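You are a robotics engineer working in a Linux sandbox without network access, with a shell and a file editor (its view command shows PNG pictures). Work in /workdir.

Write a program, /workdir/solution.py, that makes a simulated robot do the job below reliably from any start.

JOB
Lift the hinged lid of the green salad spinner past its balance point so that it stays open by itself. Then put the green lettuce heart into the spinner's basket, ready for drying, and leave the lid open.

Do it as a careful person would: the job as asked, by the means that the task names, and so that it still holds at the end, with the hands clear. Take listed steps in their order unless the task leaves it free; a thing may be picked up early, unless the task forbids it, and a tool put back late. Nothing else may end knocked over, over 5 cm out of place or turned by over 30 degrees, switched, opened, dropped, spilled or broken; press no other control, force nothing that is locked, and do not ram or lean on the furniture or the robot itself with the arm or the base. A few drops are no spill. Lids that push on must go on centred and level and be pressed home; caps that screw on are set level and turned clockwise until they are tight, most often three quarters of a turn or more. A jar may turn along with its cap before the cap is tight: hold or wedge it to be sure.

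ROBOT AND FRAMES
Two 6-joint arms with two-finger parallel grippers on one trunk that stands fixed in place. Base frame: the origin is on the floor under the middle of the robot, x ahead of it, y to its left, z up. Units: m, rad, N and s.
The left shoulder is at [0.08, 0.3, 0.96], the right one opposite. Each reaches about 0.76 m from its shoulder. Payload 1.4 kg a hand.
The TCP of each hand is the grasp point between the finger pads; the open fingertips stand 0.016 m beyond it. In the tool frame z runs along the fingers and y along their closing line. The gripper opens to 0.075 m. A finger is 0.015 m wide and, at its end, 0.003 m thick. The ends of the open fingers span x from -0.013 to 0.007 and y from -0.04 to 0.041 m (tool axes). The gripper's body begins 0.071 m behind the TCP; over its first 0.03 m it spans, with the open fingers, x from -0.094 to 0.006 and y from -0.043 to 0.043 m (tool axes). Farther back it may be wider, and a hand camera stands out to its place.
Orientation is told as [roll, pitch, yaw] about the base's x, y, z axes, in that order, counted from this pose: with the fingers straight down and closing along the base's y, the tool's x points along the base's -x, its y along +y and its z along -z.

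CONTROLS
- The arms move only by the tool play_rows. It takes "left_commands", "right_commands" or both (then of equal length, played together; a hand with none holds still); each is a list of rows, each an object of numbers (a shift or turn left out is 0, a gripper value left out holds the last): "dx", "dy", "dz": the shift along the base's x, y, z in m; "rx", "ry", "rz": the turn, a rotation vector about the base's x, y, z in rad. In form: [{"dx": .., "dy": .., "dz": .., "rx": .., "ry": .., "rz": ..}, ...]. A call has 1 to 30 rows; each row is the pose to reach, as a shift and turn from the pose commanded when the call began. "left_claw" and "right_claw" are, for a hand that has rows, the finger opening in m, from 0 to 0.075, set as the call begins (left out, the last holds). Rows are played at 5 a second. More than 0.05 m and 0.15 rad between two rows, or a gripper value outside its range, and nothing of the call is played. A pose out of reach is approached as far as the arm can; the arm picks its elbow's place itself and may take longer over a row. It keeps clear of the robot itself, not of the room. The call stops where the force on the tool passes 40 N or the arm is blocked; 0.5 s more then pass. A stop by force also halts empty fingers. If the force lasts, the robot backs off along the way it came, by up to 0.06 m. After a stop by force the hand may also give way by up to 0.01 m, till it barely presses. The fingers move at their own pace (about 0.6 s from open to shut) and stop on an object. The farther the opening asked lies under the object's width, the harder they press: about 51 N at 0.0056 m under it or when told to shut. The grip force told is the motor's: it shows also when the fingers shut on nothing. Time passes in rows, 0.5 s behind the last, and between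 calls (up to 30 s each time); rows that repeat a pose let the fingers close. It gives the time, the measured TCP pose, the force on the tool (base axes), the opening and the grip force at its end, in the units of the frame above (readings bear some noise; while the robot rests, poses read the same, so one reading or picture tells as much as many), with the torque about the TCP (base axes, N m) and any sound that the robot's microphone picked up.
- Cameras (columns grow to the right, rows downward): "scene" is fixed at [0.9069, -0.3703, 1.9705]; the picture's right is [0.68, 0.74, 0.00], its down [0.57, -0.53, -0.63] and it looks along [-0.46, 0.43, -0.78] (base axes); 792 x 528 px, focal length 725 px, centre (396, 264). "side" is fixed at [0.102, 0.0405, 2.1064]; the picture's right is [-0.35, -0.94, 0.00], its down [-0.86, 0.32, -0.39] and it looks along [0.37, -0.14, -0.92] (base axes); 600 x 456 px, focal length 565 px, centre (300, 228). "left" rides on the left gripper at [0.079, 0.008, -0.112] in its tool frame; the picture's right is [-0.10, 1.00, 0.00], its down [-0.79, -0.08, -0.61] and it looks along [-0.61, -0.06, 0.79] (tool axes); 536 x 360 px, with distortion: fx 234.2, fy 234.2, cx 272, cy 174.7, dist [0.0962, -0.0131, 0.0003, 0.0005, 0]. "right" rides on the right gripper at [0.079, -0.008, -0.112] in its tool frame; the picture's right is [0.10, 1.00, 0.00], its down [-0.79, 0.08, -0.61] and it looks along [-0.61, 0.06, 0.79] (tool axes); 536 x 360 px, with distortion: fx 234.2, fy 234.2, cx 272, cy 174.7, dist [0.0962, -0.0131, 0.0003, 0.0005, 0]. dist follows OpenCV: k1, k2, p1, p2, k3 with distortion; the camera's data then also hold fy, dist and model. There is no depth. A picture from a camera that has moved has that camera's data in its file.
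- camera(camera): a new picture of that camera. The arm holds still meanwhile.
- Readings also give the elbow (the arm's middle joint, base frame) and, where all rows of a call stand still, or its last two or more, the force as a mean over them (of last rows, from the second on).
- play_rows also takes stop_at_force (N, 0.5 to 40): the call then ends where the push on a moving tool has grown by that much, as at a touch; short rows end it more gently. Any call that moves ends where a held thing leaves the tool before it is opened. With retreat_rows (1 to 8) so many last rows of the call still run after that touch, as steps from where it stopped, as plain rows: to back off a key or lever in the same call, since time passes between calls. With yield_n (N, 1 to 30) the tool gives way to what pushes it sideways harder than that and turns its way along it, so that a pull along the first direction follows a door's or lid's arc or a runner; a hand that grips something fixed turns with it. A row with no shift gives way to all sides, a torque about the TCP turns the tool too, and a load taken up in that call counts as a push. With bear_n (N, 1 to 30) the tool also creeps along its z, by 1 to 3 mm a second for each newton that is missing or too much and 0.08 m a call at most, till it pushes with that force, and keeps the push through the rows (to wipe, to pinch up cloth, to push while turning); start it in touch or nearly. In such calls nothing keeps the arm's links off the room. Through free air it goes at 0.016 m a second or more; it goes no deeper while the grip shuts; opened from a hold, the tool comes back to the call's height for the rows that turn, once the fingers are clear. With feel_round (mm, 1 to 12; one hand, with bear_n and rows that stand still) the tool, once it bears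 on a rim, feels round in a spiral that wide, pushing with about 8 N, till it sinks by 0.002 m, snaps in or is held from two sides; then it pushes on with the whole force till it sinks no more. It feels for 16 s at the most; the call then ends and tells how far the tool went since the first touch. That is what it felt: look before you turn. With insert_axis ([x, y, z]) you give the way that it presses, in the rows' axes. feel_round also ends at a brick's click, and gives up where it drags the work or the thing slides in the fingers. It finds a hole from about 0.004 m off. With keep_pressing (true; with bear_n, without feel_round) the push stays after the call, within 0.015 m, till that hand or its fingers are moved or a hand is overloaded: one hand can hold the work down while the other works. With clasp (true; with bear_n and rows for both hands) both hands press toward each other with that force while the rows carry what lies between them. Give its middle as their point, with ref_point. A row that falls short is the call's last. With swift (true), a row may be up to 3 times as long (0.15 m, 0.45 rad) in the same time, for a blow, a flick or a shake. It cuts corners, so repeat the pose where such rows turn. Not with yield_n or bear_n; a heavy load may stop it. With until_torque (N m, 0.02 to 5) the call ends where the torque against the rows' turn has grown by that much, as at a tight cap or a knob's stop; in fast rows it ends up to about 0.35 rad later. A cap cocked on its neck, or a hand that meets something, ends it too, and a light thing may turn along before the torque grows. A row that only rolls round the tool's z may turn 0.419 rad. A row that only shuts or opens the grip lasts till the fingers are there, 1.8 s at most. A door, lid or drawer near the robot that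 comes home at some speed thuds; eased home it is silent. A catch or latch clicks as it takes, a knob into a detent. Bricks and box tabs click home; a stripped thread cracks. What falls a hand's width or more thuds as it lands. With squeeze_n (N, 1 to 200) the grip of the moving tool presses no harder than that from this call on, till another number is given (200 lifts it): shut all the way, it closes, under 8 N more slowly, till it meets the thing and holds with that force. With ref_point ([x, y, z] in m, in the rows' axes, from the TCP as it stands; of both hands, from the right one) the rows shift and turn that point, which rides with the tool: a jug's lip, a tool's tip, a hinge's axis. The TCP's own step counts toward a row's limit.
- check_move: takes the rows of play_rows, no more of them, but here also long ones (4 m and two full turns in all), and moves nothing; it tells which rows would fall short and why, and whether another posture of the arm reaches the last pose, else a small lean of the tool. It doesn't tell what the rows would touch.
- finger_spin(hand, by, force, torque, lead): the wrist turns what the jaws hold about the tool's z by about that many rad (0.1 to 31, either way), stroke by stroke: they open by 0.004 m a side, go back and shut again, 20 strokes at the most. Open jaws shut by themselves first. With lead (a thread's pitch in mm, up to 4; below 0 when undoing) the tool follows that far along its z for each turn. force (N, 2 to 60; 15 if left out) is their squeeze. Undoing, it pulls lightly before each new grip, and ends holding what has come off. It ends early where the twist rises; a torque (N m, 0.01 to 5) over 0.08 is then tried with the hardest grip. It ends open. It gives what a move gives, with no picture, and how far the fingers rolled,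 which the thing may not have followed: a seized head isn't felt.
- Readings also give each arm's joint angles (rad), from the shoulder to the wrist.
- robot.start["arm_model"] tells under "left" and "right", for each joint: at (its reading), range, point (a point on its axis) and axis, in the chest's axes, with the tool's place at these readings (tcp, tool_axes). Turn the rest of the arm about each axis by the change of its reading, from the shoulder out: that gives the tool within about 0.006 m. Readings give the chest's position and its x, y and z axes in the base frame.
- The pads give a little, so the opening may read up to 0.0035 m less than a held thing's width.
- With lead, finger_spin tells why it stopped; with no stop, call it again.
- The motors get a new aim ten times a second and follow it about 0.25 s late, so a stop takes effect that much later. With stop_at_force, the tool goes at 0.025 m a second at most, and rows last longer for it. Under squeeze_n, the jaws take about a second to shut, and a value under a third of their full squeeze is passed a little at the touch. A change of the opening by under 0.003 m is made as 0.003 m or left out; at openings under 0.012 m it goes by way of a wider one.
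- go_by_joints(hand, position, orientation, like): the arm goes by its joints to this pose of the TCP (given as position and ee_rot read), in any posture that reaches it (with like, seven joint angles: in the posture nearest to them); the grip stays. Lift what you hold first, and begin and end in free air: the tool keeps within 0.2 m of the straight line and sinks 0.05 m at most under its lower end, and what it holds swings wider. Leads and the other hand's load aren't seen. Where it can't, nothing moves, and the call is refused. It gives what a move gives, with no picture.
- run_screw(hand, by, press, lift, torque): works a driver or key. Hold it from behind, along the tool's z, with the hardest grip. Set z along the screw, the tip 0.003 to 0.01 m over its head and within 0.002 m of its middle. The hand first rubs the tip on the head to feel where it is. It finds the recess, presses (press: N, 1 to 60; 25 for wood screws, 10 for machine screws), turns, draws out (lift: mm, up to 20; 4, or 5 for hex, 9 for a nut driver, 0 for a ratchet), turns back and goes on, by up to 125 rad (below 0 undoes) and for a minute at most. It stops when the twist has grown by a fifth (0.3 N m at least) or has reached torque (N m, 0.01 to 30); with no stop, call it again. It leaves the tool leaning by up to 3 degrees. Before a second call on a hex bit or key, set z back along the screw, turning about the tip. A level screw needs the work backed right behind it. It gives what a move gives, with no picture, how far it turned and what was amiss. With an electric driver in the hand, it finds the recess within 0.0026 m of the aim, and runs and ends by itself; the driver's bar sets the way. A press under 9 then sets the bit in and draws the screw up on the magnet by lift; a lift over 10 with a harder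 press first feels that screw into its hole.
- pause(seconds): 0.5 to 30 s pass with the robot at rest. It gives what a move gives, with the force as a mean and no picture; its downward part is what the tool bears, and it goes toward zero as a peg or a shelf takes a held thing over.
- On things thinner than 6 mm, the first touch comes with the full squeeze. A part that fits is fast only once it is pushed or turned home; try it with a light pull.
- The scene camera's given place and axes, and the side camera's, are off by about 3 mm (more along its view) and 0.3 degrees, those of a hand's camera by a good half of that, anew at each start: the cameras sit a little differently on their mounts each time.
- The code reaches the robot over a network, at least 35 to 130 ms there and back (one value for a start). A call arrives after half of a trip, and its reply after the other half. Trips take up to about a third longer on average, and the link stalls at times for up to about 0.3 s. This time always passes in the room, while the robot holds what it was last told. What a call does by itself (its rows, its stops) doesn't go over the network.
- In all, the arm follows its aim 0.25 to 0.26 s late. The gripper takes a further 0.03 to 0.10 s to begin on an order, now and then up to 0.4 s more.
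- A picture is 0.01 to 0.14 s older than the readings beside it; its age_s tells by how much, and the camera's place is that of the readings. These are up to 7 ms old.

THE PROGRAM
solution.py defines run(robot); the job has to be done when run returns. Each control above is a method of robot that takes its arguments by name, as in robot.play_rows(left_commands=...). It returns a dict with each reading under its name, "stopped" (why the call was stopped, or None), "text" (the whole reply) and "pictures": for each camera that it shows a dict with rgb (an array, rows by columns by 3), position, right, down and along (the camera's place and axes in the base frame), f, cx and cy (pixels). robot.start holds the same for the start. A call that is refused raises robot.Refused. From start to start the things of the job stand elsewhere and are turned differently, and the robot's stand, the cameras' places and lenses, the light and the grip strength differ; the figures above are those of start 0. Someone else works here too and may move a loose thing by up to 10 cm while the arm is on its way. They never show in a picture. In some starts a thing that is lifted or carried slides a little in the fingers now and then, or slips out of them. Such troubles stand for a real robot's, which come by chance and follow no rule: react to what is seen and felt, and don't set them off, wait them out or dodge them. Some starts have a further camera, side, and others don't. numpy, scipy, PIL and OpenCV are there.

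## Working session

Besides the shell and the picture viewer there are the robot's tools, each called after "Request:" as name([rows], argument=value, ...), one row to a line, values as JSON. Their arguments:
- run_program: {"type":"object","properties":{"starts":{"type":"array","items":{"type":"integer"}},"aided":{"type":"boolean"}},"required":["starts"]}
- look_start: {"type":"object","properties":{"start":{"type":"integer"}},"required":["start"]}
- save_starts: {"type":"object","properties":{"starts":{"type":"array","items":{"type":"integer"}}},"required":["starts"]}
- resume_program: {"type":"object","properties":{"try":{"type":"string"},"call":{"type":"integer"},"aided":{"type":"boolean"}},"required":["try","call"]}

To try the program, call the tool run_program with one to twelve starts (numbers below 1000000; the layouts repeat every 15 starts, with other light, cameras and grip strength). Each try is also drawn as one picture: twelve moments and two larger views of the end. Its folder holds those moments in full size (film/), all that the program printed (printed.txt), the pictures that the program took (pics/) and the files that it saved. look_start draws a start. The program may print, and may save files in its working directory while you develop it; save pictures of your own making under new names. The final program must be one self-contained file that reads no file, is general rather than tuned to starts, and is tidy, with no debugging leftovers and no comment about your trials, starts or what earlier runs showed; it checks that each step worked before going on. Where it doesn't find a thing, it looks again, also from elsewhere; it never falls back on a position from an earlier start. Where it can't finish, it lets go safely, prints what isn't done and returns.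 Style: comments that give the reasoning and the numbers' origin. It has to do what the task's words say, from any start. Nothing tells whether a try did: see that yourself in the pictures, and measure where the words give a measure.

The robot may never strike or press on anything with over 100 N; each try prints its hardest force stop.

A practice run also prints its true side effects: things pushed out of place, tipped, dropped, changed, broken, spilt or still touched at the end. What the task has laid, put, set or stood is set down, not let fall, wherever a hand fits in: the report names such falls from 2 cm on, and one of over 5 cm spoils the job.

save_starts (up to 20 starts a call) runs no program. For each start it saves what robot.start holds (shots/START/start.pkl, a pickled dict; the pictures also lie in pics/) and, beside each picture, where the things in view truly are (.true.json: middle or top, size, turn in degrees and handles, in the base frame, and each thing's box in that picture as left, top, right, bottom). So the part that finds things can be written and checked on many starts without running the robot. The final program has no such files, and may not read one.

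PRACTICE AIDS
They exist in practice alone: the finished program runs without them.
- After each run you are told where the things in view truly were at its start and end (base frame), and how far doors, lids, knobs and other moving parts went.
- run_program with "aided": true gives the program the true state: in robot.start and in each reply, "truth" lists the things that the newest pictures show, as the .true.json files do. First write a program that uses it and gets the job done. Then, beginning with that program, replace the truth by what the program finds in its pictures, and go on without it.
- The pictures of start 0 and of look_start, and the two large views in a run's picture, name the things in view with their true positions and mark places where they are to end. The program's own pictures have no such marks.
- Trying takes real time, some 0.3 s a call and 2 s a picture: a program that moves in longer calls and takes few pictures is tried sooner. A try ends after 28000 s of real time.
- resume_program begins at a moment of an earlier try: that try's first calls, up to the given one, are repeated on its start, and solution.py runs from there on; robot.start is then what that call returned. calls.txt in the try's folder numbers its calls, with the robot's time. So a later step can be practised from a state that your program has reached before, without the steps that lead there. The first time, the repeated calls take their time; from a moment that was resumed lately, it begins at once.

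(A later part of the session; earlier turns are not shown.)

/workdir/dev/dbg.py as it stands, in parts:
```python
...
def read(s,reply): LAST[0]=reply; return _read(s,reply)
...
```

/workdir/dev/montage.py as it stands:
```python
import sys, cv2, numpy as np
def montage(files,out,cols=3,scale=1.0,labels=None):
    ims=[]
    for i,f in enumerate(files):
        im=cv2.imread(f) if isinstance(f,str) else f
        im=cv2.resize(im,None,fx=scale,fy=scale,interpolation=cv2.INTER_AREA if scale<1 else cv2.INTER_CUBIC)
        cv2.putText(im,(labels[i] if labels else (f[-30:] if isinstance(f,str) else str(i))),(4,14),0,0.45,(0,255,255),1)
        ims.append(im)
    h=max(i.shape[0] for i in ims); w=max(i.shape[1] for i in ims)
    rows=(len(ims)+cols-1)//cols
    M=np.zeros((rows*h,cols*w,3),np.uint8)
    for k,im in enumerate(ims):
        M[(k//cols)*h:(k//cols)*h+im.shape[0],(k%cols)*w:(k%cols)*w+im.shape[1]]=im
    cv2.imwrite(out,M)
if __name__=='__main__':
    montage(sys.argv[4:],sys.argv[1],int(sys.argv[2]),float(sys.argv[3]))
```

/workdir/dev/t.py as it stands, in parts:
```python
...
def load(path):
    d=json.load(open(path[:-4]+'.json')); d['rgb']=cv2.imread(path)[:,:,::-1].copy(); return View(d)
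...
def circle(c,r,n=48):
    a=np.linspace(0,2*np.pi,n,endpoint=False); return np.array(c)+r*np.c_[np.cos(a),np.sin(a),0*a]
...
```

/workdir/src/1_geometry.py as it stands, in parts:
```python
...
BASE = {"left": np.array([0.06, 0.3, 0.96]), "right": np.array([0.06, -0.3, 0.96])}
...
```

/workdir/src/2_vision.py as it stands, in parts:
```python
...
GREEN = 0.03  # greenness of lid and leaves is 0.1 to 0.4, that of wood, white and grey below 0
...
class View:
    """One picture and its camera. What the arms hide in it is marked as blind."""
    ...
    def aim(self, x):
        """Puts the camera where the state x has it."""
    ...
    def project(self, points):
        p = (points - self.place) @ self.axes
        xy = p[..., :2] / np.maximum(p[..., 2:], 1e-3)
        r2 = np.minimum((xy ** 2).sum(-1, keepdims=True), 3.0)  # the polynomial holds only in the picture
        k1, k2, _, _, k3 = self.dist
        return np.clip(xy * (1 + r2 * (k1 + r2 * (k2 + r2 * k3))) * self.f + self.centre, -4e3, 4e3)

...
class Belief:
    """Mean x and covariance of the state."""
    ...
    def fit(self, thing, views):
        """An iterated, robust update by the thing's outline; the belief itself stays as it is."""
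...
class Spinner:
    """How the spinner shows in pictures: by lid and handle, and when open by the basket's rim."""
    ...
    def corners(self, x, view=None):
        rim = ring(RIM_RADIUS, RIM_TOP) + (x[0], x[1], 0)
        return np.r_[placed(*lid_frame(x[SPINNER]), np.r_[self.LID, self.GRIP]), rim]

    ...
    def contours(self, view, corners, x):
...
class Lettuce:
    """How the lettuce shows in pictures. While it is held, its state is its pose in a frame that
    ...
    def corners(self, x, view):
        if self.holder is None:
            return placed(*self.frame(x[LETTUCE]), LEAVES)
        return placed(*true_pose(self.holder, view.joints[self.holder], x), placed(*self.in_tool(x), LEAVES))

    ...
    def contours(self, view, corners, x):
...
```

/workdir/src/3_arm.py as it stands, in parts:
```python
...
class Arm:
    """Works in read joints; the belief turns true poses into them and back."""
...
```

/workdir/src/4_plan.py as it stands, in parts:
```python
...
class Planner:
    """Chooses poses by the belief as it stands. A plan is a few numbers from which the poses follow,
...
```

```bash
cd /workdir; cat src/4_plan.py
```

```text
# ---------------------------------------------------------------- planning
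def lack(value, wanted, scale):
    """The cost of having less than is wanted, at the worst point of a path: 1 for a lack of one scale."""
    return (np.maximum(wanted - value.reshape(len(value), -1).min(1), 0) / scale) ** 2


def minimise(cost, bounds, count=400, rounds=20):
    """Differential evolution. The cost takes a stack of guesses; gives the best and its cost."""
    random = np.random.default_rng(0)
    low, high = np.array(bounds, float).T
    guesses = random.uniform(low, high, (4 * count, len(low)))
    costs = cost(guesses)
    for _ in range(rounds):
        best = np.argsort(costs)[:count // 5]
        guesses, costs = guesses[best], costs[best]
        a, b, c = (guesses[random.integers(n, size=count)] for n in (len(best) // 3, len(best), len(best)))
        young = np.clip(a + random.uniform(0.2, 0.9, (count, 1)) * (b - c), low, high)
        guesses, costs = np.r_[guesses, young], np.r_[costs, cost(young)]
    return guesses[costs.argmin()], costs.min()


def narrowed(bounds, near):
    """Bounds for mending a plan rather than making a new one."""
    low, high = np.array(bounds, float).T
    return np.c_[np.maximum(low, near - 0.06 * (high - low)), np.minimum(high, near + 0.06 * (high - low))]


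def way_out(hand, tcp, tool, back, up, lean):
    """Poses (n, k) that leave n poses by k steps back along the fingers and up. Higher up the wrist
    can't bend so far down, so the tool leans outward by the angles given."""
    turn = rot("z", bearing(hand, tcp))[:, None]
    tcps = tcp[:, None] - back[..., None] * tool[:, None, :, 2] + vector(0, 0, up)
    return tcps, turn @ rot("y", -lean) @ np.swapaxes(turn, -1, -2) @ tool[:, None]


# The handle is held at this lid angle while the other hand goes under the lid; the opening, 0.08 m
# high there, takes the shut fingers with 0.025 m to spare above them.
HANDOVER, HEADROOM = 32 * DEG, 9 * DEG
LID_AIM = 98 * DEG  # the balance point is near 88 degrees, but the hinge's friction holds the lid there

Plan = namedtuple("Plan", "cost arm values")


class Planner:
    """Chooses poses by the belief as it stands. A plan is a few numbers from which the poses follow,
    so that they move along with every later correction of the belief."""
    PLACING = [(5 * DEG, 70 * DEG), (-45 * DEG, 45 * DEG), (-115 * DEG, 115 * DEG),  # tilt, side, roll
               (-0.04, 0.04), (-0.04, 0.04), (0.001, 0.045),  # the lettuce's x and y in the basket, its drop
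               (0.015, 0.05), (0, 40 * DEG)]                  # the way out: back, lean
    PICKING = [(-0.035, 0.0), (-35 * DEG, 60 * DEG), (-30 * DEG, 30 * DEG),  # along its axis, pitch, roll
               (0, 30 * DEG)]                                                # lean on the way out

    def __init__(self, arms, spinner, lettuce):
        self.arms, self.spinner, self.lettuce = arms, spinner, lettuce

    def other(self, arm):
        return next(other for other in self.arms.values() if other is not arm)

    def to_spinner(self, points):
        """Distance from the spinner without its lid, taken as solid."""
        state = self.spinner.state
        solid = signed_distance(length(points[..., :2] - state[:2]) - BOWL_RADIUS, points[..., 2] - BOWL_TOP)
        return np.minimum(solid, to_wall(points, state))

    def free_room(self, arm, q):
        """How far an arm and its load stay from everything, for moves through the air."""
        centres, radii = arm.spheres(q, OPEN)
        if self.lettuce.holder == arm.hand:
            core = placed(*self.lettuce.in_tool(arm.belief.x), CORE)
            centres = np.concatenate([centres, placed(*true_pose(arm.hand, q, arm.belief.x), core)], -2)
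            radii = np.r_[radii, CORE_RADII]
        other = self.other(arm)
        room = [signed_distance(SEARCH_X[0] - centres[..., 0], centres[..., 2] - CLUTTER),
                to_spheres(centres, *other.spheres(other.q, other.gap))]
        if self.spinner.known:
            room += [self.to_spinner(centres), to_lid(centres, self.spinner.state)]
        else:  # it could be anywhere on the table
            room.append(signed_distance(SEARCH_X[0] + 0.1 - centres[..., 0], centres[..., 2] - BOWL_TOP - 0.04))
        return (np.min(room, 0) - radii).min(-1)

    def route(self, arm, goal):
        """Postures that lead to the goal: straight in the joints, or by way of one more."""
        def path(via):
            return np.concatenate([np.linspace(arm.q, via, 7, axis=1)[:, 1:], np.linspace(via, goal, 7, axis=1)[:, 1:-1]], 1)

        def cost(via):
            tight = np.maximum(0.05 - self.free_room(arm, path(via)), 0) / 0.02
            return (tight ** 2).sum(1) + length(via - arm.q) ** 2 + length(via - goal) ** 2

        middle = (arm.q + goal) / 2
        wanted = min(0.04, self.free_room(arm, np.array([arm.q, goal])).min() - 0.005)
        if self.free_room(arm, path(middle[None])).min() > wanted:
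            return [goal]
        bounds = np.c_[np.maximum(middle - 0.8, Q_LOW + (0.1, 0.1, 0.5, 0.1, 0.1, 0.1)), np.minimum(middle + 0.8, Q_HIGH - 0.1)]
        via = minimise(cost, bounds, count=100, rounds=12)[0]
        if self.free_room(arm, path(via[None])).min() < min(0.01, wanted):
            raise Setback(f"the {arm.hand} arm finds no free way")
        return [via, goal]

    def viewpoint(self, arm, target, steep=40 * DEG):
        """A posture from which the hand camera sees the target from 0.3 m and this steeply from above.
        The picture's free part lies 15 degrees from the fingers' direction, and far to both sides."""
        def posture(p):
            tool = tool_axes(bearing(arm.hand, target), p[:, 0], p[:, 2], p[:, 1])
            sight = apply(tool @ rot("x", p[:, 3]), rot("y", -15 * DEG)[:, 2])
            return *arm.joints(target - p[:, 4:] * sight - apply(tool, arm.mount[0]), tool), sight

        def cost(p):
            q, margin, sight = posture(p)
            return (lack(margin, 0.12, 0.02) + lack(self.free_room(arm, q), 0.06, 0.01)
                    + lack(-np.arcsin(sight[:, 2]), steep, 10 * DEG) + ((p[:, 4] - 0.3) / 0.06) ** 2
                    + p[:, 1] ** 2 * 4 + p[:, 2] ** 2 / 4 + p[:, 3] ** 2 * 4)

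        bounds = [(0, 90 * DEG), (-40 * DEG, 40 * DEG), (-110 * DEG, 110 * DEG), (-35 * DEG, 35 * DEG), (0.2, 0.55)]
        return np.clip(posture(minimise(cost, bounds, count=200)[0][None])[0][0], Q_LOW + 0.03, Q_HIGH - 0.03)

    # The lid
    def lifting_poses(self, p, angles):
        """The handle is pinched by its ends. The jaws then close along the hinge, so the handle can
        turn between them, and the tool's tilt (p: with the lid shut, at the handover) is free."""
        state = self.spinner.state
        hinge, axes = lid_frame(state, angles)
        tools = tool_axes(state[2], p[..., :1] + (p[..., 1:] - p[..., :1]) * angles / HANDOVER)
        return np.broadcast_to(hinge + apply(axes, HANDLE + (0.002, 0, 0.003)), tools.shape[:-1]), tools

    def plan_lifting(self, arm):
        angles = np.array([0, 0, 0.5, 1, 1]) * HANDOVER
        back = np.array([0.06, 0, 0, 0, 0.07])[:, None]

        def cost(p):
            tcps, tools = self.lifting_poses(p, angles)
            q, margin = arm.joints(tcps - back * tools[..., 2], tools)
            centres, radii = arm.spheres(q, 2 * HANDLE_HALF[1])
            return (lack(margin, 0.15, 0.05) + lack(to_lid(centres, self.spinner.state, angles) - radii, 0.007, 0.003)
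                    + lack(self.to_spinner(centres) - radii, 0.012, 0.005) + (p[:, 1] - p[:, 0] - HANDOVER / 2) ** 2)

        values, value = minimise(cost, [(65 * DEG, 90 * DEG), (75 * DEG, 115 * DEG)], count=100, rounds=8)
        return Plan(value, arm, values)

    def pushing_poses(self, p, angles):
        """The shut fingertips bear on the lid's underside. p: their place on it (two numbers) and the
        tool's heading and tilt, first at the handover and then with the lid open, and its roll."""
        share = ((angles - HANDOVER) / (LID_AIM - HANDOVER)).clip(0, 1)[:, None]
        now = p[..., None, :4] * (1 - share) + p[..., None, 4:8] * share
        tools = tool_axes(now[..., 2], now[..., 3], p[..., 8:])
        hinge, axes = lid_frame(self.spinner.state, angles)
        # The tips make a face of 0.02 by 0.006 m, of which the corner nearest to the lid touches.
        corner = np.abs((axes[:, None, :, 2] @ tools)[..., 0, :2]) @ (0.01, 0.003)
        touch = hinge + apply(axes, LID_MIDDLE + vector(now[..., 0], now[..., 1], -LID_HALF - corner))
        return touch - apply(tools, (-0.003, 0, FINGERTIP)), tools

    def plan_pushing(self, arm, lifter=None, first=HANDOVER):
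        """first is the lid's angle while the hand goes under it; lifter, the spheres of what holds it."""
        lids = np.r_[first, first, np.linspace(first, LID_AIM, 5), LID_AIM]
        angles = lids - np.r_[HEADROOM, HEADROOM, np.zeros(6)]
        back = np.r_[0.08, np.zeros(6), 0.06][:, None]

        def cost(p):
            tcps, tools = self.pushing_poses(p, angles)
            q, margin = arm.joints(tcps - back * tools[..., 2], tools)
            centres, radii = arm.spheres(q, 0.0)
            to_the_lid = to_lid(centres, self.spinner.state, lids) - radii
            spot = p[:, :8].reshape(-1, 2, 4)[..., :2]
            total = (lack(margin, 0.15, 0.04) + lack(self.to_spinner(centres) - radii, 0.025, 0.008)
                     + lack(to_the_lid[:, :2], 0.02, 0.005) + lack(to_the_lid[:, 2:, BEHIND_TIPS], 0.014, 0.005)
                     + lack(to_the_lid[:, 2:, 4:8], 0.005, 0.003) + lack(LID_RADIUS - length(spot), 0.035, 0.008)
                     # Far from the hinge and near the middle line the least force shoves the loose spinner.
                     + lack(-spot[..., 0], 0.05, 0.04) + (spot[..., 1] ** 2).sum(1) / 0.1 ** 2
                     + 0.2 * (length(np.diff(q, axis=1)) ** 2).sum(1))
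            if lifter is not None:
                total += lack(to_spheres(centres[:, :3], *lifter) - radii, 0.04, 0.01)
            return total

        heading = bearing(arm.hand, self.spinner.state)
        end = [(-0.09, 0.03), (-0.09, 0.09), (heading - 0.9, heading + 0.9), (60 * DEG, 135 * DEG)]
        values, value = minimise(cost, end + end + [(-100 * DEG, 100 * DEG)], count=250)
        return Plan(value, arm, values)

    def plan_opening(self):
        """Plans for the lifting and the pushing hand, with the arms shared out in the better way."""
        options = []
        for arm in self.arms.values():
            lift = self.plan_lifting(arm)
            q = arm.joints(*self.lifting_poses(lift.values, np.array([HANDOVER])))[0][0]
            options.append((lift, self.plan_pushing(self.other(arm), arm.spheres(q, OPEN))))
        return min(options, key=lambda plans: plans[0].cost + plans[1].cost)

    # The lettuce
    def placing_poses(self, arm, p, middle, axis):
        """From the pose that sets the lettuce down, out to the one over the basket.
        middle and axis are the lettuce's in tool axes."""
        state = self.spinner.state
        tool = tool_axes(bearing(arm.hand, state), p[:, 0], p[:, 2], p[:, 1])
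        touching = (CORE_RADII - CORE[:, 0] * apply(tool, axis)[:, 2:]).max(1) - CORE_RADII.max() + LYING
        tcp = vector(state[0] + p[:, 3], state[1] + p[:, 4], FLOOR + touching + p[:, 5]) - apply(tool, middle)
        back, up = p[:, 6:7] * np.array([0, 0.5, 1, 1, 1, 1]), np.array([0, 0, 0, 0.035, 0.075, 0.125])
        return way_out(arm.hand, tcp, tool, back, up, p[:, 7:] * (back / 2 + up) / 0.15)

    def placing_faults(self, arm, p, middle, axis):
        """The margin of the joints, the room round the hand and round the lettuce, and how far the
        lettuce's middle sinks when it is let go."""
        state = self.spinner.state
        tcps, tools = self.placing_poses(arm, p, middle, axis)
        q, margin = arm.joints(tcps, tools)
        centres, radii = arm.spheres(q, OPEN)
        over_floor = np.where(length(centres[..., :2] - state[:2]) < BOWL_RADIUS, centres[..., 2] - FLOOR, 1)
        room = np.minimum(np.minimum(to_wall(centres, state), to_lid(centres, state)), over_floor) - radii
        core = placed(tcps, tools, (middle[..., None, :] + CORE[:, :1] * axis[..., None, :])[..., None, :, :])
        sinks = (tcps[:, 0] + apply(tools[:, 0], middle))[:, 2] - FLOOR - LYING
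        return margin, room, np.minimum(to_wall(core, state), to_lid(core, state)) - CORE_RADII, sinks

    def placing_cost(self, *plan):
        margin, hand_room, lettuce_room, sinks = self.placing_faults(*plan)
        return (lack(margin, 0.1, 0.03) + lack(hand_room, 0.016, 0.005) + lack(lettuce_room, 0.009, 0.005)
                + (sinks / 0.012) ** 2)

    def placing_bounds(self):
        """The hand fits with its camera to the left, to the right or below: each is tried for itself."""
        return [self.PLACING[:2] + [(low * DEG, high * DEG)] + self.PLACING[3:]
                for low, high in ((-115, -40), (-40, 40), (40, 115))]

    def plan_placing(self, arm, middle, axis, near=None):
        ranges = self.placing_bounds() if near is None else [narrowed(self.PLACING, near.values)]
        found = [minimise(lambda p: self.placing_cost(arm, p, middle, axis), bounds, count=300) for bounds in ranges]
        values, value = min(found, key=lambda result: result[1])
        return Plan(value, arm, values)

    @staticmethod
    def grasp(p):
        """TCP and tool axes in the lettuce's frame. p[4] turns the camera to the stem (0) or away (pi)."""
        tool = rot("x", p[:, 2]) @ tool_axes(p[:, 4], p[:, 1])
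        return vector(p[:, 0], 0, 0) - 0.002 * tool[..., 2], tool

    def in_grasp(self, p):
        """The lettuce's middle and axis in tool axes."""
        tcp, tool = self.grasp(p)
        return -apply(np.swapaxes(tool, 1, 2), tcp), tool[:, 0]

    def picking_poses(self, arm, p, lying=None):
        """From the grip out to the pose for the first close look."""
        middle, axes = self.lettuce.frame(self.lettuce.state * (1, 1, 1, 1, 0) if lying is None else lying)
        tcp, tool = self.grasp(p)
        back = np.array([0, 0.025, 0.055, 0.11])
        return way_out(arm.hand, middle + apply(axes, tcp), axes @ tool, back, 0 * back, p[:, 3:4] * back / 0.11)

    def picking_cost(self, arm, p, lying=None):
        tcps, tools = self.picking_poses(arm, p, lying)
        q, margin = arm.joints(tcps, tools)
        centres, radii = arm.spheres(q, OPEN)
        frame = self.lettuce.frame(self.lettuce.state if lying is None else lying)
        core = placed(*frame, CORE)[..., None, None, :, :]
        to_lettuce = (length(centres[..., BEHIND_FINGERS, None, :] - core) - CORE_RADII).min(-1) - radii[BEHIND_FINGERS]
        to_spinner = np.minimum(self.to_spinner(centres), to_lid(centres, self.spinner.state)) - radii
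        height = centres[..., 2] - radii
        # Other things lie on the table, though hardly within 0.1 m of the lettuce.
        afar = (length(centres[..., :2] - frame[0][..., None, None, :2]) > 0.1) & (centres[..., 0] > SEARCH_X[0])
        return (lack(margin, 0.1, 0.03) + lack(height[..., :-4], TABLE + 0.012, 0.003) + lack(to_spinner, 0.02, 0.006)
                + lack(to_lettuce, 0.012, 0.005) + lack(np.where(afar, height, 2), CLUTTER, 0.025)
                # At -0.027 it is 0.06 m wide and leaves each finger 0.007 m; at its middle only 0.003.
                + lack(-p[:, :1], 0.027, 0.01) + (p[:, 2] / (20 * DEG)) ** 2)

    def possible_grips(self):
        """The arms and flips with which the lettuce can be taken at all, the easiest first."""
        plans = []
        for arm in self.arms.values():
            for flip in (0, np.pi):
                values, value = minimise(lambda p: self.picking_cost(arm, p), self.PICKING + [(flip, flip)], 100, 12)
                plans.append(Plan(value, arm, values))
        plans = sorted((plan for plan in plans if plan.cost < 40), key=lambda plan: plan.cost)
        if not plans:
            raise Setback("no hand can get at the lettuce")
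        return plans

    def plan_picking(self, grips):
        """The grip is chosen together with the way into the basket: the hand is nearly as big as
        the basket, and only some grips let the lettuce down to its floor."""
        best = None
        for least, arm, grip in grips:
            def cost(p):
                return self.picking_cost(arm, p) + self.placing_cost(arm, p[:, 5:], *self.in_grasp(p))

            for bounds in self.placing_bounds() if best is None or least < best.cost else []:
                values, value = minimise(cost, self.PICKING + [(grip[4], grip[4])] + bounds, 300, 25)
                if best is None or value < best.cost:
                    best = Plan(value, arm, values)
        return best

    def plan_turning(self, grips, clutter):
        """A grip and a bare place where the lettuce can be laid so that it can be taken well there:
        by the stem half, with the camera on the stem's side, which lets the leafy end go ahead into
        the basket. Values: the grip (5), x, y and yaw of the place, and the second grip (5)."""
        good = np.array([[-0.027, 28 * DEG, 0, 0, 0]])
        middle, axis = self.in_grasp(good)
        last = min((self.plan_placing(arm, middle[0], axis[0]) for arm in self.arms.values()), key=lambda plan: plan.cost)
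        here, best = self.lettuce.state, None
        for _, arm, grip in grips[:2]:
            def cost(p):
                there = vector(p[:, 5], p[:, 6], TABLE + LYING, p[:, 7], 0)
                core = placed(*self.lettuce.frame(there), CORE)
                return (self.picking_cost(arm, p) + self.picking_cost(arm, p, there)
                        + self.picking_cost(last.arm, p[:, 8:], there) + clutter(core).max(1) * 10
                        + lack(self.to_spinner(core) - CORE_RADII, 0.035, 0.008)
                        + (length(there[:, :2] - here[:2]) / 0.15) ** 2)

            place = [(max(here[0] - 0.3, SEARCH_X[0] + 0.12), here[0] + 0.05), (here[1] - 0.25, here[1] + 0.25)]
            second = [(-0.03, -0.022), (18 * DEG, 40 * DEG)] + self.PICKING[2:] + [(0, 0)]
            for turn in ((-np.pi, 0), (0, np.pi)):
                bounds = self.PICKING + [(grip[4], grip[4])] + place + [here[3] + np.array(turn)] + second
                values, value = minimise(cost, bounds, 300, 25)
                if best is None or value + last.cost < best.cost:
                    best = Plan(value + last.cost, arm, values)
        return best
```

```bash
cd /workdir; cat src/5_job.py; cat dev/dbg.py dev/build.sh
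```

```text
# ---------------------------------------------------------------- the job
HANDLE_SQUEEZE, LETTUCE_SQUEEZE = 20, 10  # N; the lettuce weighs about 1 N and is not to be bruised
LID_OPEN = 94 * DEG                       # well past the balance point
ATTEMPTS = 2


class Job:
    def __init__(self, robot):
        self.robot, self.belief = robot, Belief()
        self.arms = {hand: Arm(robot, hand, self.belief) for hand in BASE}
        self.spinner = Spinner(self.belief)
        self.lettuce = Lettuce(self.belief, self.spinner)
        self.planner = Planner(self.arms, self.spinner, self.lettuce)
        self.fixed = [name for name in ("scene", "side") if name in robot.start["pictures"]]
        self.lid_open = self.lettuce_in = False

    # Moving about
    def go(self, arm, goal):
        arm.follow(self.planner.route(arm, goal), CARRYING if self.lettuce.holder == arm.hand else BRISK)

    def go_to(self, arm, tcp, tool):
        goal, margin = arm.joints(tcp, tool)
        if margin < -0.02:
            raise Setback(f"the {arm.hand} arm can't reach a pose it needs")
        self.go(arm, np.clip(goal, Q_LOW, Q_HIGH))

    def rest(self, arm):
        """Drawn back, raised and turned outward, an arm is clear of the table and hides little."""
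        goal = np.array([0.45 * np.sign(BASE[arm.hand][1]), -0.45, 1.45, 1.3, 0, 0])
        if length(arm.q - goal) > 0.15:
            self.go(arm, goal)

    def begin(self):
        for arm in self.arms.values():
            low = CLUTTER + 0.06 - arm.pose()[0][2]
            if low > 0:  # a hand that hangs by the table's edge first goes straight up
                arm.shift(vector(0, 0, low), BRISK)
            self.rest(arm)

    # Looking
    def look(self, *cameras):
        views = []
        for name in cameras:
            picture = self.robot.camera(camera=name)["pictures"][name]
            if name in self.arms:
                self.arms[name].read_camera(picture)
            views.append(View(name, picture, self.arms, self.belief.x))
        return views

    def fits(self, fit, needed=0.45):
        """Takes a fit if it found its edges in the first view and asks no unlikely correction."""
        good = fit.support[0] > needed and fit.surprise < 30
        if good:
            self.belief.accept(fit)
        return good

    def check(self, thing, arm):
        """A close look that tells where the thing is from this hand, and that it hasn't been moved."""
        if not self.fits(self.belief.fit(thing, self.look(arm.hand))):
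            raise Setback(f"the {arm.hand} camera doesn't show the {thing.name} where it was")

    def seek(self, thing, views):
        """Searches these views for the thing, wherever it may be now."""
        fits = [self.belief.fit_anew(thing, views, *start) for start in thing.search(views)]
        fits = [fit for fit in fits if (fit.support > 0.45).any() and fit.surprise < 30]
        if fits:
            self.belief.accept(max(fits, key=lambda fit: np.nansum(fit.support)))
        return bool(fits)

    def nearest_arm(self, point):
        return min(self.arms.values(), key=lambda arm: length(BASE[arm.hand][:2] - point[:2]))

    def look_at(self, arm, target, **how):
        self.rest(self.planner.other(arm))
        self.go(arm, self.planner.viewpoint(arm, target, **how))
        return self.look(arm.hand)

    def find(self, thing, height):
        """Looks with the fixed cameras, and failing that over the table with the hands'."""
        views = self.look(*self.fixed)
        spots = list(vector([0.55, 0.65, 0.47, 0.55, 0.55, 0.55], [0, 0.22, 0.22, -0.25, 0.45, -0.48], height))
        while not self.seek(thing, views):
            if not spots:
                raise Setback(f"the {thing.name} is nowhere to be seen")
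            spot = spots.pop(0)
            views = self.look_at(self.nearest_arm(spot), spot)
        return views

    def find_spinner(self):
        views = self.find(self.spinner, BOWL_TOP)
        if self.spinner.state[3] < 5 * DEG:
            self.spinner.find_handle(views)
            self.belief.accept(self.belief.fit(self.spinner, views))
        self.spinner.known = True

    def lid_moved(self, angle, doubt):
        """The spinner stands loose, so working its lid may also shift and turn it a little."""
        self.belief.reset(slice(LID_ANGLE, LID_ANGLE + 1), angle, [doubt])
        self.belief.loosen(SPINNER, [0.003, 0.003, 1.5 * DEG, 0])

    # The lid
    def open_lid(self):
        if self.spinner.state[3] > HANDOVER - 5 * DEG:  # it stands ajar already, held by its hinge
            push = min((self.planner.plan_pushing(arm, first=self.spinner.state[3]) for arm in self.arms.values()),
                       key=lambda plan: plan.cost)
            self.survey_lid(push.arm)
            self.reach_under_lid(push)
        else:
            lift, push = self.planner.plan_opening()
            self.survey_lid(push.arm)
            self.survey_lid(lift.arm)
            self.take_handle(lift)
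            try:
                self.raise_lid(lift)
                self.reach_under_lid(push)
            except Setback:
                self.lower_lid(lift)
                raise
            self.let_go_of_handle(lift.arm)
        self.push_lid_over(push)

    def survey_lid(self, arm):
        """This look shows the arm's error before the hand comes near."""
        hinge, axes = lid_frame(self.spinner.state)
        if not self.fits(self.belief.fit(self.spinner, self.look_at(arm, hinge + axes @ LID_MIDDLE, steep=25 * DEG))):
            raise Setback(f"the {arm.hand} camera doesn't show the lid where it was")

    def handle_pose(self, lift, back=0.0):
        tcps, tools = self.planner.lifting_poses(lift.values, self.spinner.state[3:].clip(0))
        return tcps[0] - back * tools[0][:, 2], tools[0]

    def take_handle(self, lift):
        arm = lift.arm
        self.go_to(arm, *self.handle_pose(lift, 0.06))
        self.check(self.spinner, arm)
        try:
            arm.trace(*self.handle_pose(lift, 0.03), within=0.003)
            self.check(self.spinner, arm)
            arm.trace(*self.handle_pose(lift), within=0.002)
            arm.grip(HANDLE_SQUEEZE)
            self.feel_handle(arm)
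        except Setback:
            self.let_go_of_handle(arm)
            raise

    def feel_handle(self, arm):
        if abs(arm.gap - 2 * HANDLE_HALF[1]) > 0.005:
            raise Setback("the handle isn't between the fingers")

    def raise_lid(self, lift):
        lift.arm.trace(*self.planner.lifting_poses(lift.values, np.linspace(self.spinner.state[3], HANDOVER, 6)[1:]))
        self.lid_moved(HANDOVER - 1.5 * DEG, 3 * DEG)  # the arm sags under the lid
        self.feel_handle(lift.arm)

    def lower_lid(self, lift):
        """Rather than let it fall shut."""
        try:
            if lift.arm.gap > HANDLE_HALF[1]:
                lift.arm.trace(*self.planner.lifting_poses(lift.values, np.linspace(self.spinner.state[3], 2 * DEG, 6)))
        finally:
            self.lid_moved(0, 3 * DEG)
            self.let_go_of_handle(lift.arm)

    def let_go_of_handle(self, arm):
        arm.set_gap(OPEN)
        arm.back_off(0.07, CARRYING)
        self.rest(arm)

    def pushing_pose(self, push, below, back=0.0):
        """The pose with the fingertips this angle below the lid as it stands."""
        tcps, tools = self.planner.pushing_poses(push.values, self.spinner.state[3:] - below)
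        return tcps[0] - back * tools[0][:, 2], tools[0]

    def reach_under_lid(self, push):
        """The fingertips stop just short of the lid: pushing a lid that is held would shove the spinner."""
        arm = push.arm
        arm.set_gap(0.0)
        self.go_to(arm, *self.pushing_pose(push, HEADROOM, 0.08))
        try:
            self.check(self.spinner, arm)
            arm.trace(*self.pushing_pose(push, HEADROOM, 0.04), CARRYING)
            arm.trace(*self.pushing_pose(push, HEADROOM), CARRYING)
            self.check(self.spinner, arm)
            arm.trace(*self.pushing_pose(push, 2.5 * DEG), within=0.004)
        except Setback:
            self.leave_lid(arm)
            raise

    def leave_lid(self, arm):
        arm.back_off(0.06, CARRYING)
        arm.set_gap(OPEN)

    def push_lid_over(self, push):
        arm, aim = push.arm, LID_AIM
        try:
            for _ in range(3):
                angles = np.linspace(self.spinner.state[3], aim, int((aim - self.spinner.state[3]) / (6 * DEG)) + 2)
                arm.trace(*self.planner.pushing_poses(push.values, angles[1:]), within=0.004)
                self.lid_moved(aim - DEG, 4 * DEG)
                if not self.fits(self.belief.fit(self.spinner, self.look(arm.hand, *self.fixed))):
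                    raise Setback("the lid didn't follow the push")
                if self.spinner.state[3] > LID_OPEN + DEG:
                    break
                aim += min(LID_AIM - self.spinner.state[3], 6 * DEG)
        finally:
            self.leave_lid(arm)
        self.lid_moved(self.spinner.state[3], 2 * DEG)
        self.check(self.spinner, arm)  # it has to stay open with the hand away
        self.lid_open = self.spinner.state[3] > LID_OPEN

    # The lettuce
    def locate_lettuce(self):
        views = self.find(self.lettuce, TABLE + LYING)
        close = self.look_at(self.nearest_arm(self.lettuce.state), self.lettuce.state[:3])
        if not self.seek(self.lettuce, close):
            raise Setback("the lettuce doesn't show from close by")
        return close + views

    def move_lettuce(self):
        """Takes the lettuce to the basket, by way of another place on the table if it lies badly."""
        for turns_left in (2, 1, 0):
            views = self.locate_lettuce()
            grips = self.planner.possible_grips()
            plan = self.planner.plan_picking(grips)
            # A cost of 5 stands for about 0.008 m of room and a drop of 0.018 m.
            if plan.cost < 5 or not turns_left:
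                break
            turn = self.planner.plan_turning(grips, self.lettuce.clutter(views))
            if turn.cost > plan.cost - 2:
                break
            self.pick(turn)
            self.lay_on_table(turn, vector(*turn.values[5:7], TABLE + LYING, turn.values[7], 0))
        self.pick(plan)
        try:
            self.lay_in_basket(plan.arm)
        except Setback:
            if self.lettuce.holder:
                self.lay_on_table(plan, self.picked_from)
            raise

    def picking_pose(self, plan, step):
        tcps, tools = self.planner.picking_poses(plan.arm, plan.values[None])
        return tcps[0, step], tools[0, step]

    def pick(self, plan):
        """The jaws open only 0.015 m wider than the lettuce, so the hand comes in with a look at each step."""
        arm = plan.arm
        self.rest(self.planner.other(arm))
        self.go_to(arm, *self.picking_pose(plan, 3))
        try:
            for step in (2, 1, 0):
                self.belief.loosen(LETTUCE, [0.001, 0.001, 0, 2 * DEG, 0])
                self.check(self.lettuce, arm)
                arm.trace(*self.picking_pose(plan, step), within=0.0025)
            arm.grip(LETTUCE_SQUEEZE)
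            self.picked_from = self.lettuce.state * (1, 1, 1, 1, 0)
            self.lettuce.holder, self.lettuce.gripped_at = arm.hand, arm.pose()
            self.feel_lettuce(arm)
            arm.shift(vector(0, 0, 0.02))
            arm.shift(vector(0, 0, 0.05), CARRYING)
            self.feel_lettuce(arm)
        except Setback:
            self.lettuce.holder = None
            arm.set_gap(OPEN)
            arm.back_off(0.06, CARRYING)
            raise

    def feel_lettuce(self, arm):
        if not 0.035 < arm.gap < 0.0735:
            self.lettuce.holder = None
            arm.set_gap(OPEN)
            raise Setback("the lettuce isn't between the fingers")

    def see_in_hand(self, arm, view):
        """It may slide or swing between the fingers. Gives its middle and axis in tool axes."""
        self.feel_lettuce(arm)
        for slid in (1, 4):
            spread = slid * np.array([0.003, 0.003, 0.003, 4 * DEG, 6 * DEG])
            if self.fits(self.belief.fit_anew(self.lettuce, view, self.lettuce.state, spread)):
                break
        middle, axes = self.lettuce.in_tool(self.belief.x)
        return middle, axes[:, 0]

    def let_go_of_lettuce(self, arm):
        arm.set_gap(min(arm.gap + 0.006, OPEN))  # it slides down between the jaws rather than falls
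        self.lettuce.holder = None
        arm.set_gap(OPEN)

    def lay_on_table(self, plan, there):
        arm = plan.arm
        tcps, tools = (poses[0] for poses in self.planner.picking_poses(arm, plan.values[None], there))
        try:
            above = np.clip(arm.joints(tcps[0] + (0, 0, 0.06), tools[0])[0], Q_LOW + 0.03, Q_HIGH - 0.03)
            self.go(arm, above)
            self.see_in_hand(arm, self.look(arm.hand))
            core = placed(tcps[0], tools[0], placed(*self.lettuce.in_tool(self.belief.x), CORE))
            tcps = tcps + (0, 0, max(TABLE + LYING - CORE_RADII.max() - (core[:, 2] - CORE_RADII).min(), -0.005))
            arm.trace(tcps[0], tools[0], within=0.003)
        finally:
            self.let_go_of_lettuce(arm)
        arm.trace(tcps[1:], tools[1:], CARRYING)
        self.rest(arm)

    def lay_in_basket(self, arm):
        def poses():
            return (part[0] for part in self.planner.placing_poses(arm, plan.values[None], *held))

        held = self.see_in_hand(arm, self.look(arm.hand))
        plan = self.planner.plan_placing(arm, *held)
        tcps, tools = poses()
        self.go_to(arm, tcps[-1], tools[-1])
        for step in (3, 0):  # a look from above the basket, and one with the lettuce half way in
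            views = self.look(arm.hand)
            held = self.see_in_hand(arm, views)
            if not self.fits(self.belief.fit(self.spinner, views)):
                print("basket not confirmed")
            plan = self.planner.plan_placing(arm, *held, near=plan)
            tcps, tools = poses()
            way = slice(4, 2, -1) if step else slice(3, None, -1)
            arm.trace(tcps[way], tools[way], within=0.003)
            self.feel_lettuce(arm)
        self.let_go_of_lettuce(arm)
        arm.trace(tcps[1:], tools[1:])

    def see_result(self):
        """From above the basket: are there leaves in it, and is the lid still open?"""
        middle = vector(*self.spinner.state[:2], FLOOR + 2 * LYING)
        views = self.look_at(self.nearest_arm(middle), middle, steep=60 * DEG)
        self.lid_moved(self.spinner.state[3], 2 * DEG)
        self.fits(self.belief.fit(self.spinner, views))
        self.lid_open = self.spinner.state[3] > LID_OPEN
        self.lettuce_in = self.lettuce.share_in_basket(views[0]) > 0.25

    def do(self):
        self.begin()
        self.find_spinner()
        self.lid_open = self.spinner.state[3] > LID_OPEN
        if not self.lid_open:
            self.open_lid()
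        if self.lid_open and not self.lettuce_in:
            self.move_lettuce()
            self.see_result()


def run(robot):
    job = Job(robot)
    for _ in range(ATTEMPTS):
        try:
            job.do()
        except Setback as why:
            print(f"Setback: {why}.")
        if job.lid_open and job.lettuce_in:
            break
    job.begin()
    print("Done." if job.lid_open and job.lettuce_in else "Not done.")


# ======== development hooks (not part of the final program)
import pickle, time, os, traceback
np.set_printoptions(precision=3,suppress=True,linewidth=220)
LOG=open('log.txt','w'); REC=[]; CNT=[0]
def log(*a): print(*a,file=LOG,flush=True)
def _overlay(thing,view,x0,x1,name):
    im=view.rgb[:,:,::-1].copy(); bl=None
    for x,col in ((x0,(255,255,0)),(x1,(255,0,255))):
        view.aim(x); c=thing.corners(x,view); bl=thing.blind(view)
        for kind,mix,nr in thing.contours(view,c,x):
            for u in view.project(mix@c): cv2.circle(im,(int(u[0]*8),int(u[1]*8)),7,col,-1,cv2.LINE_AA,3)
    cv2.drawContours(im,cv2.findContours(bl,cv2.RETR_LIST,cv2.CHAIN_APPROX_NONE)[0],-1,(0,0,255),1)
    os.makedirs('fits',exist_ok=True); cv2.imwrite('fits/'+name+'.jpg',im,[1,88])
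_vi=View.__init__
def vi(s,name,picture,arms,x):
    _vi(s,name,picture,arms,x); s.rgb=np.asarray(picture['rgb']); s.id=len(REC)
    REC.append(dict(name=name,picture={k:v for k,v in picture.items() if k!='rgb'},png=cv2.imencode('.png',s.rgb)[1],q={h:(a.q,a.gap) for h,a in arms.items()},x=x.copy(),cov=JOB[0].belief.cov.copy(),holder=JOB[0].lettuce.holder,at=JOB[0].lettuce.gripped_at))
View.__init__=vi
_fit=Belief.fit
def fit(s,thing,views):
    f=_fit(s,thing,views); CNT[0]+=1; sc=np.array([1e3,1e3,1/DEG,1/DEG]) if thing.block==SPINNER else np.array([1e3,1e3,1e3,1/DEG,1/DEG]); ex=''
    for v in views:
        _overlay(thing,v,s.x,f.x,'%03d_%s_%s'%(CNT[0],thing.name[:3],v.name))
        if v.name in BASE: ex+=' hand %s off %s'%(((true_pose(v.name,v.joints[v.name],f.x)[0]-true_pose(v.name,v.joints[v.name],s.x)[0])*1e3).round(1),(f.x[ERRORS[v.name]][:6]/DEG).round(1))
    log('  fit',CNT[0],thing.name[:7],[(v.name,v.id) for v in views],'sup',f.support.round(2),'sur %.0f'%f.surprise,(f.x[thing.block]*sc).round(1),'d',((f.x-s.x)[thing.block]*sc).round(1),ex)
    return f
Belief.fit=fit
def _wrap(cls,name,show=False):
    g=getattr(cls,name)
    def w(s,*a,**k):
        t=time.process_time()
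        if not show: log(name,[x.hand if isinstance(x,Arm) else '' for x in a])
        try: r=g(s,*a,**k)
        except Setback as e: log('  !!',name,e); raise
        if show:
            for p in (r if isinstance(r,list) or not isinstance(r,Plan) else [r]): log('  ',name,p.arm.hand,'cost %.1f'%p.cost,p.values.round(3),'%.1fs'%(time.process_time()-t))
        return r
    setattr(cls,name,w)
for n in 'begin find_spinner open_lid survey_lid take_handle raise_lid lower_lid let_go_of_handle reach_under_lid push_lid_over locate_lettuce pick lay_on_table lay_in_basket let_go_of_lettuce see_result'.split():
    if hasattr(Job,n): _wrap(Job,n)
for n in 'plan_opening plan_picking plan_turning plan_placing'.split(): _wrap(Planner,n,True)
_pp=Planner.plan_placing
def pp(s,arm,middle,axis,near=None):
    p=_pp(s,arm,middle,axis,near); f=s.placing_faults(arm,p.values[None],middle,axis)
    log('      held',(middle*1e3).round(),axis.round(2),'margin %.2f room %.0f let %.0f sink %.0f'%(f[0].min(),f[1].min()*1e3,f[2].min()*1e3,f[3][0]*1e3)); return p
Planner.plan_placing=pp
_play=Arm.play
def play(s,postures,claw=None,**o):
    try: _play(s,postures,claw,**o)
    finally:
        a,b=forward(s.hand,s.q),forward(s.hand,np.array(postures[-1])); r=LAST[0]
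        log('    play',s.hand[0],len(postures),'t %.1f'%r['t'],'at',s.pose()[0],'err',((a[0]-b[0])*1e3).round(1),'%.1fdeg'%(Rot.from_matrix(a[1]@b[1].T).magnitude()/DEG),'gap',s.gap,'F',r[s.hand+'_force'],r['stopped'] or '',[l for l in r['text'].split('\n') if 'sound' in l.lower() or 'hear' in l.lower()] or '')
Arm.play=play
LAST=[None]; JOB=[None]
_read=Arm.read
def read(s,reply): LAST[0]=reply; return _read(s,reply)
Arm.read=read
_ji=Job.__init__
def ji(s,robot):
    JOB[0]=s; _ji(s,robot)
    if os.environ.get('NOSIDE') or NOSIDE: s.fixed=['scene']
Job.__init__=ji
_sb=Lettuce.share_in_basket
def sb(s,v): r=_sb(s,v); log('  share',v.name,'%.2f'%r); return r
Lettuce.share_in_basket=sb
_run=run
def run(robot):
    try: _run(robot)
    except Exception: log(traceback.format_exc()); print(traceback.format_exc()[-700:])
    finally: pickle.dump(dict(rec=REC,start={k:v for k,v in robot.start.items() if k not in('pictures','truth')},mount={h:a.mount for h,a in JOB[0].arms.items()}),open('rec.pkl','wb'))
#!/bin/bash
# dev/build.sh [dbg] [extra python lines]
cd /workdir; cat src/[1-5]_*.py > solution.py
if [ "$1" = dbg ]; then cat dev/dbg.py >> solution.py; echo "NOSIDE=False" >> solution.py; echo "$2" >> solution.py; fi
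python3 -m py_compile solution.py && wc -l solution.py
```

```bash
cd /workdir; sed -n 120,140p src/2_vision.py; ls runs/007_start3/fits runs/007_start0/fits | tr '\n' ' '; python3 dev/montage.py view/m.png 3 1 runs/007_start3/fits/007_sal_right.jpg runs/007_start3/fits/014_sal_left.jpg runs/007_start3/fits/015_sal_left.jpg runs/007_start0/fits/009_sal_right.jpg runs/007_start0/fits/015_let_left.jpg runs/007_start0/fits/016_let_left.jpg
```

```text
    def edges(self, kind, pixels, normals, reach, blind):
        """How far along each normal the nearest edge of that kind lies; NaN where there is none."""
        steps = np.arange(-reach - 2.5, reach + 2.6, 0.5)
        line = pixels[:, None] + normals[:, None] * steps[:, None]
        level = sample({"green": self.green_over_red, "white": self.whiteness, "shade": self.brightness}[kind], line)
        drop = level[:, 3:-7] - level[:, 7:-3]  # over 2 px, outward
        green, hidden = sample(self.green, line), sample(blind, line)
        inside, outside = green[:, :-10], green[:, 10:]
        if kind == "green":    # from green to anything else
            good = (inside > GREEN) & (outside < GREEN) & (drop > 4)
        elif kind == "white":  # from the white basket to something at least a tenth darker
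            good = (np.abs(inside + 0.04) < 0.08) & (drop > 0.1)
        else:                  # between two shades of green
            drop = np.abs(drop)
            good = (inside > GREEN) & (outside > GREEN) & (drop > 0.06)
        good &= (hidden[:, 5:-5] == 0) & (drop >= np.roll(drop, 1, 1)) & (drop >= np.roll(drop, -1, 1))
        nearest = np.where(good, np.abs(steps[5:-5]), np.inf).argmin(1)
        return np.where(good.any(1), steps[5:-5][nearest], np.nan)

    def match(self, mask, blind, inside, outside):
runs/007_start0/fits: 001_sal_scene.jpg 001_sal_side.jpg 002_sal_scene.jpg 002_sal_side.jpg 003_sal_right.jpg 004_sal_left.jpg 005_sal_left.jpg 006_sal_left.jpg 007_sal_right.jpg 008_sal_right.jpg 009_sal_right.jpg 009_sal_scene.jpg 009_sal_side.jpg 010_sal_scene.jpg 010_sal_side.jpg 011_let_scene.jpg 011_let_side.jpg 012_let_scene.jpg 012_let_side.jpg 013_let_left.jpg 014_let_left.jpg 015_let_left.jpg 016_let_left.jpg  runs/007_start3/fits: 001_sal_scene.jpg 001_sal_side.jpg 002_sal_scene.jpg 002_sal_side.jpg 003_sal_right.jpg 004_sal_left.jpg 005_sal_left.jpg 006_sal_left.jpg 007_sal_right.jpg 008_sal_scene.jpg 008_sal_side.jpg 009_sal_scene.jpg 009_sal_side.jpg 010_sal_left.jpg 011_sal_right.jpg 012_sal_right.jpg 013_sal_right.jpg 014_sal_left.jpg 015_sal_left.jpg 016_sal_left.jpg 016_sal_scene.jpg 016_sal_side.jpg 
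```

View /workdir/view/m.png

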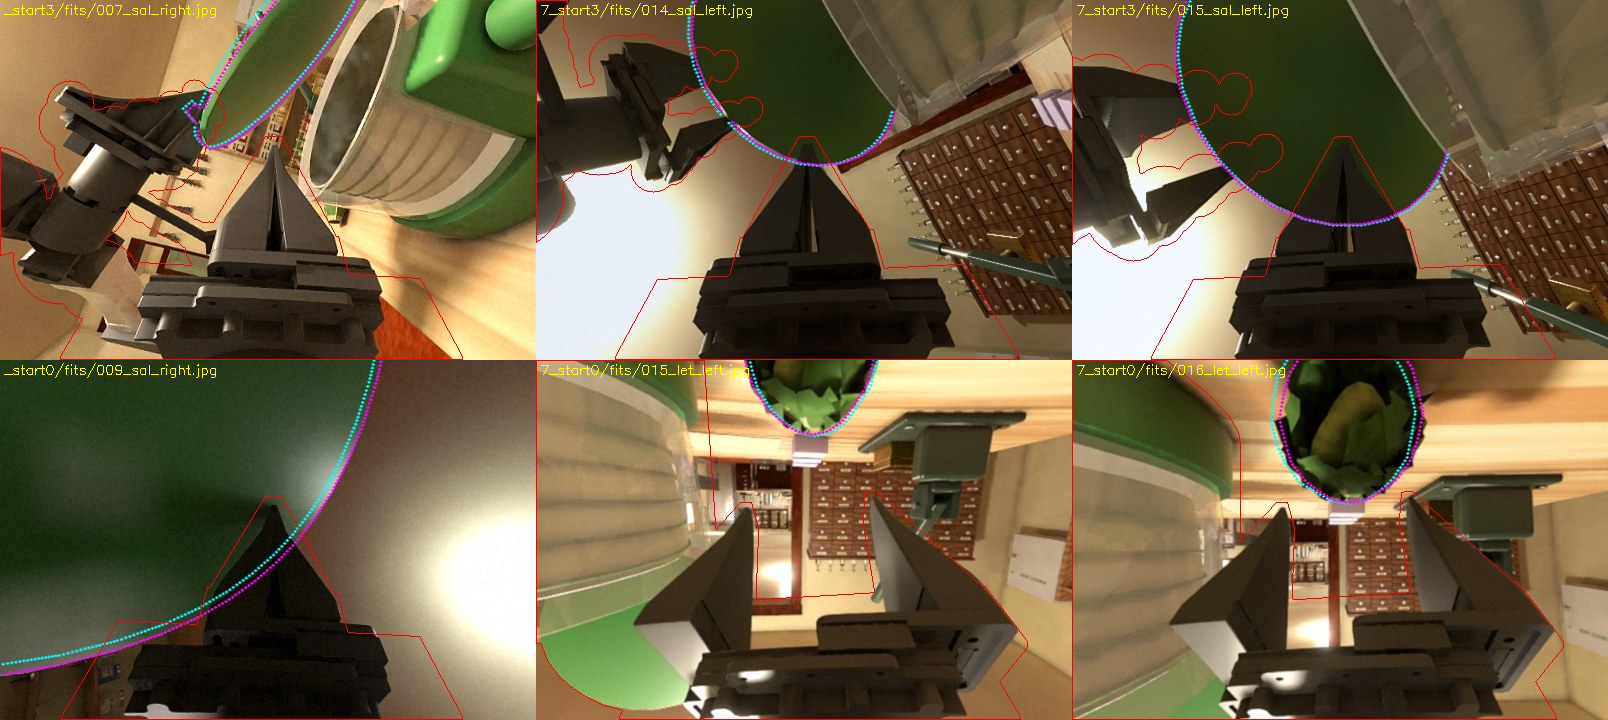

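```bash
cd /workdir; cat dev/u.py; cat > dev/r.py <<'EOF'
# offline replay helpers: R(run) gives records; mk(run,i) a View with belief
import sys,pickle,glob,types,numpy as np,cv2
src=''.join(open(f).read() for f in sorted(glob.glob('/workdir/src/[1-5]_*.py')))
exec(compile(src,'sol','exec'),globals())
np.set_printoptions(precision=3,suppress=True,linewidth=200)
_c={}
def R(run):
    if run not in _c: _c[run]=pickle.load(open(f'/workdir/runs/{run}/rec.pkl','rb'))
    return _c[run]
def mk(run,i):
    D=R(run); r=D['rec'][i]; b=Belief(); b.x,b.cov=r['x'].copy(),r['cov'].copy(); arms={}
    for h in BASE:
        a=Arm.__new__(Arm); a.hand,a.belief,a.mount=h,b,D['mount'][h]; a.q,a.gap=r['q'][h]; arms[h]=a
    sp=Spinner(b); sp.known=True; le=Lettuce(b,sp); le.holder,le.gripped_at=r['holder'],r['at']
    rgb=cv2.imdecode(r['png'],1); v=View(r['name'],dict(r['picture'],rgb=rgb),arms,b.x); v.rgb=rgb
    return types.SimpleNamespace(b=b,sp=sp,le=le,v=v,arms=arms,pl=Planner(arms,sp,le))
def overlay(thing,view,xs,scale=1,gain=1):
    im=cv2.resize(np.clip(view.rgb[:,:,::-1]*float(gain),0,255).astype(np.uint8),None,fx=scale,fy=scale,interpolation=cv2.INTER_CUBIC)
    for x,col in zip(xs,((255,255,0),(255,0,255))):
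        view.aim(x); c=thing.corners(x,view)
        for kind,mix,nr in thing.contours(view,c,x):
            for u in (view.project(mix@c)+.5)*scale-.5: cv2.circle(im,(int(u[0]*8),int(u[1]*8)),8,col,-1,cv2.LINE_AA,3)
    return im
EOF
cat > dev/d1.py <<'EOF'
from r import *
m=mk('007_start0',17); f=m.b.fit(m.le,[m.v]); print(f.support)
im=m.v.rgb[:170,170:370,::-1]; a=cv2.resize(im,None,fx=4,fy=4); b=cv2.resize(np.clip(im*3.,0,255).astype(np.uint8),None,fx=4,fy=4)
g=cv2.resize(((m.v.green>GREEN)*255).astype(np.uint8)[:170,170:370],None,fx=4,fy=4); 
cv2.imwrite('/workdir/view/m.png',np.hstack([b,cv2.cvtColor(g,8)]))
print(m.v.rgb[60,200:225]); 
EOF
cd dev; python3 d1.py
```

```text
import sys,os,json,glob,pickle,time
os.chdir('/workdir'); sys.path.insert(0,'dev')
for f in sorted(glob.glob('src/[1-5]_*.py')): exec(compile(open(f).read(),f,'exec'))
np.set_printoptions(precision=3,suppress=True,linewidth=220)
from montage import montage
def truth(s):
    T={}
    for f in glob.glob(f'shots/{s}/pics/*.true.json'):
        for t in json.load(open(f))['things']: T[t['name']]=t
    return T
class Fake:
    def __init__(s,n): s.start=pickle.load(open(f'shots/{n}/start.pkl','rb'))
def setup(n,true=True):
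    r=Fake(n); b=Belief(); arms={h:Arm(r,h,b) for h in BASE}; sp=Spinner(b); le=Lettuce(b,sp); T=truth(n)
    p=T['salad spinner lid']['pivot']; L=T['lettuce heart']
    ts,tl=np.array([p[0]-.125,p[1],0,0]),np.array(L['centre']+[L['yaw']*DEG,0])
    if true: b.x[SPINNER]=ts; b.x[LETTUCE]=tl; sp.known=le.known=True
    return r,b,arms,sp,le,Planner(arms,sp,le),ts,tl
[0.264]
[[214 159 104]
 [201 150  98]
 [165 119  74]
 [123  88  51]
 [ 89  62  32]
 [ 54  35   9]
 [ 31  18   0]
 [ 19  10   0]
 [ 16  11   0]
 [ 14  13   0]
 [ 14  14   0]
 [ 13  15   1]
 [ 12  14   2]
 [ 11  13   0]
 [  7  13   0]
 [ 24  39   5]
 [ 60  84  31]
 [ 88 118  50]
 [ 93 127  51]
 [ 91 126  48]
 [ 91 124  45]
 [ 90 125  45]
 [ 94 128  50]
 [ 96 128  54]
 [ 90 117  52]]
```

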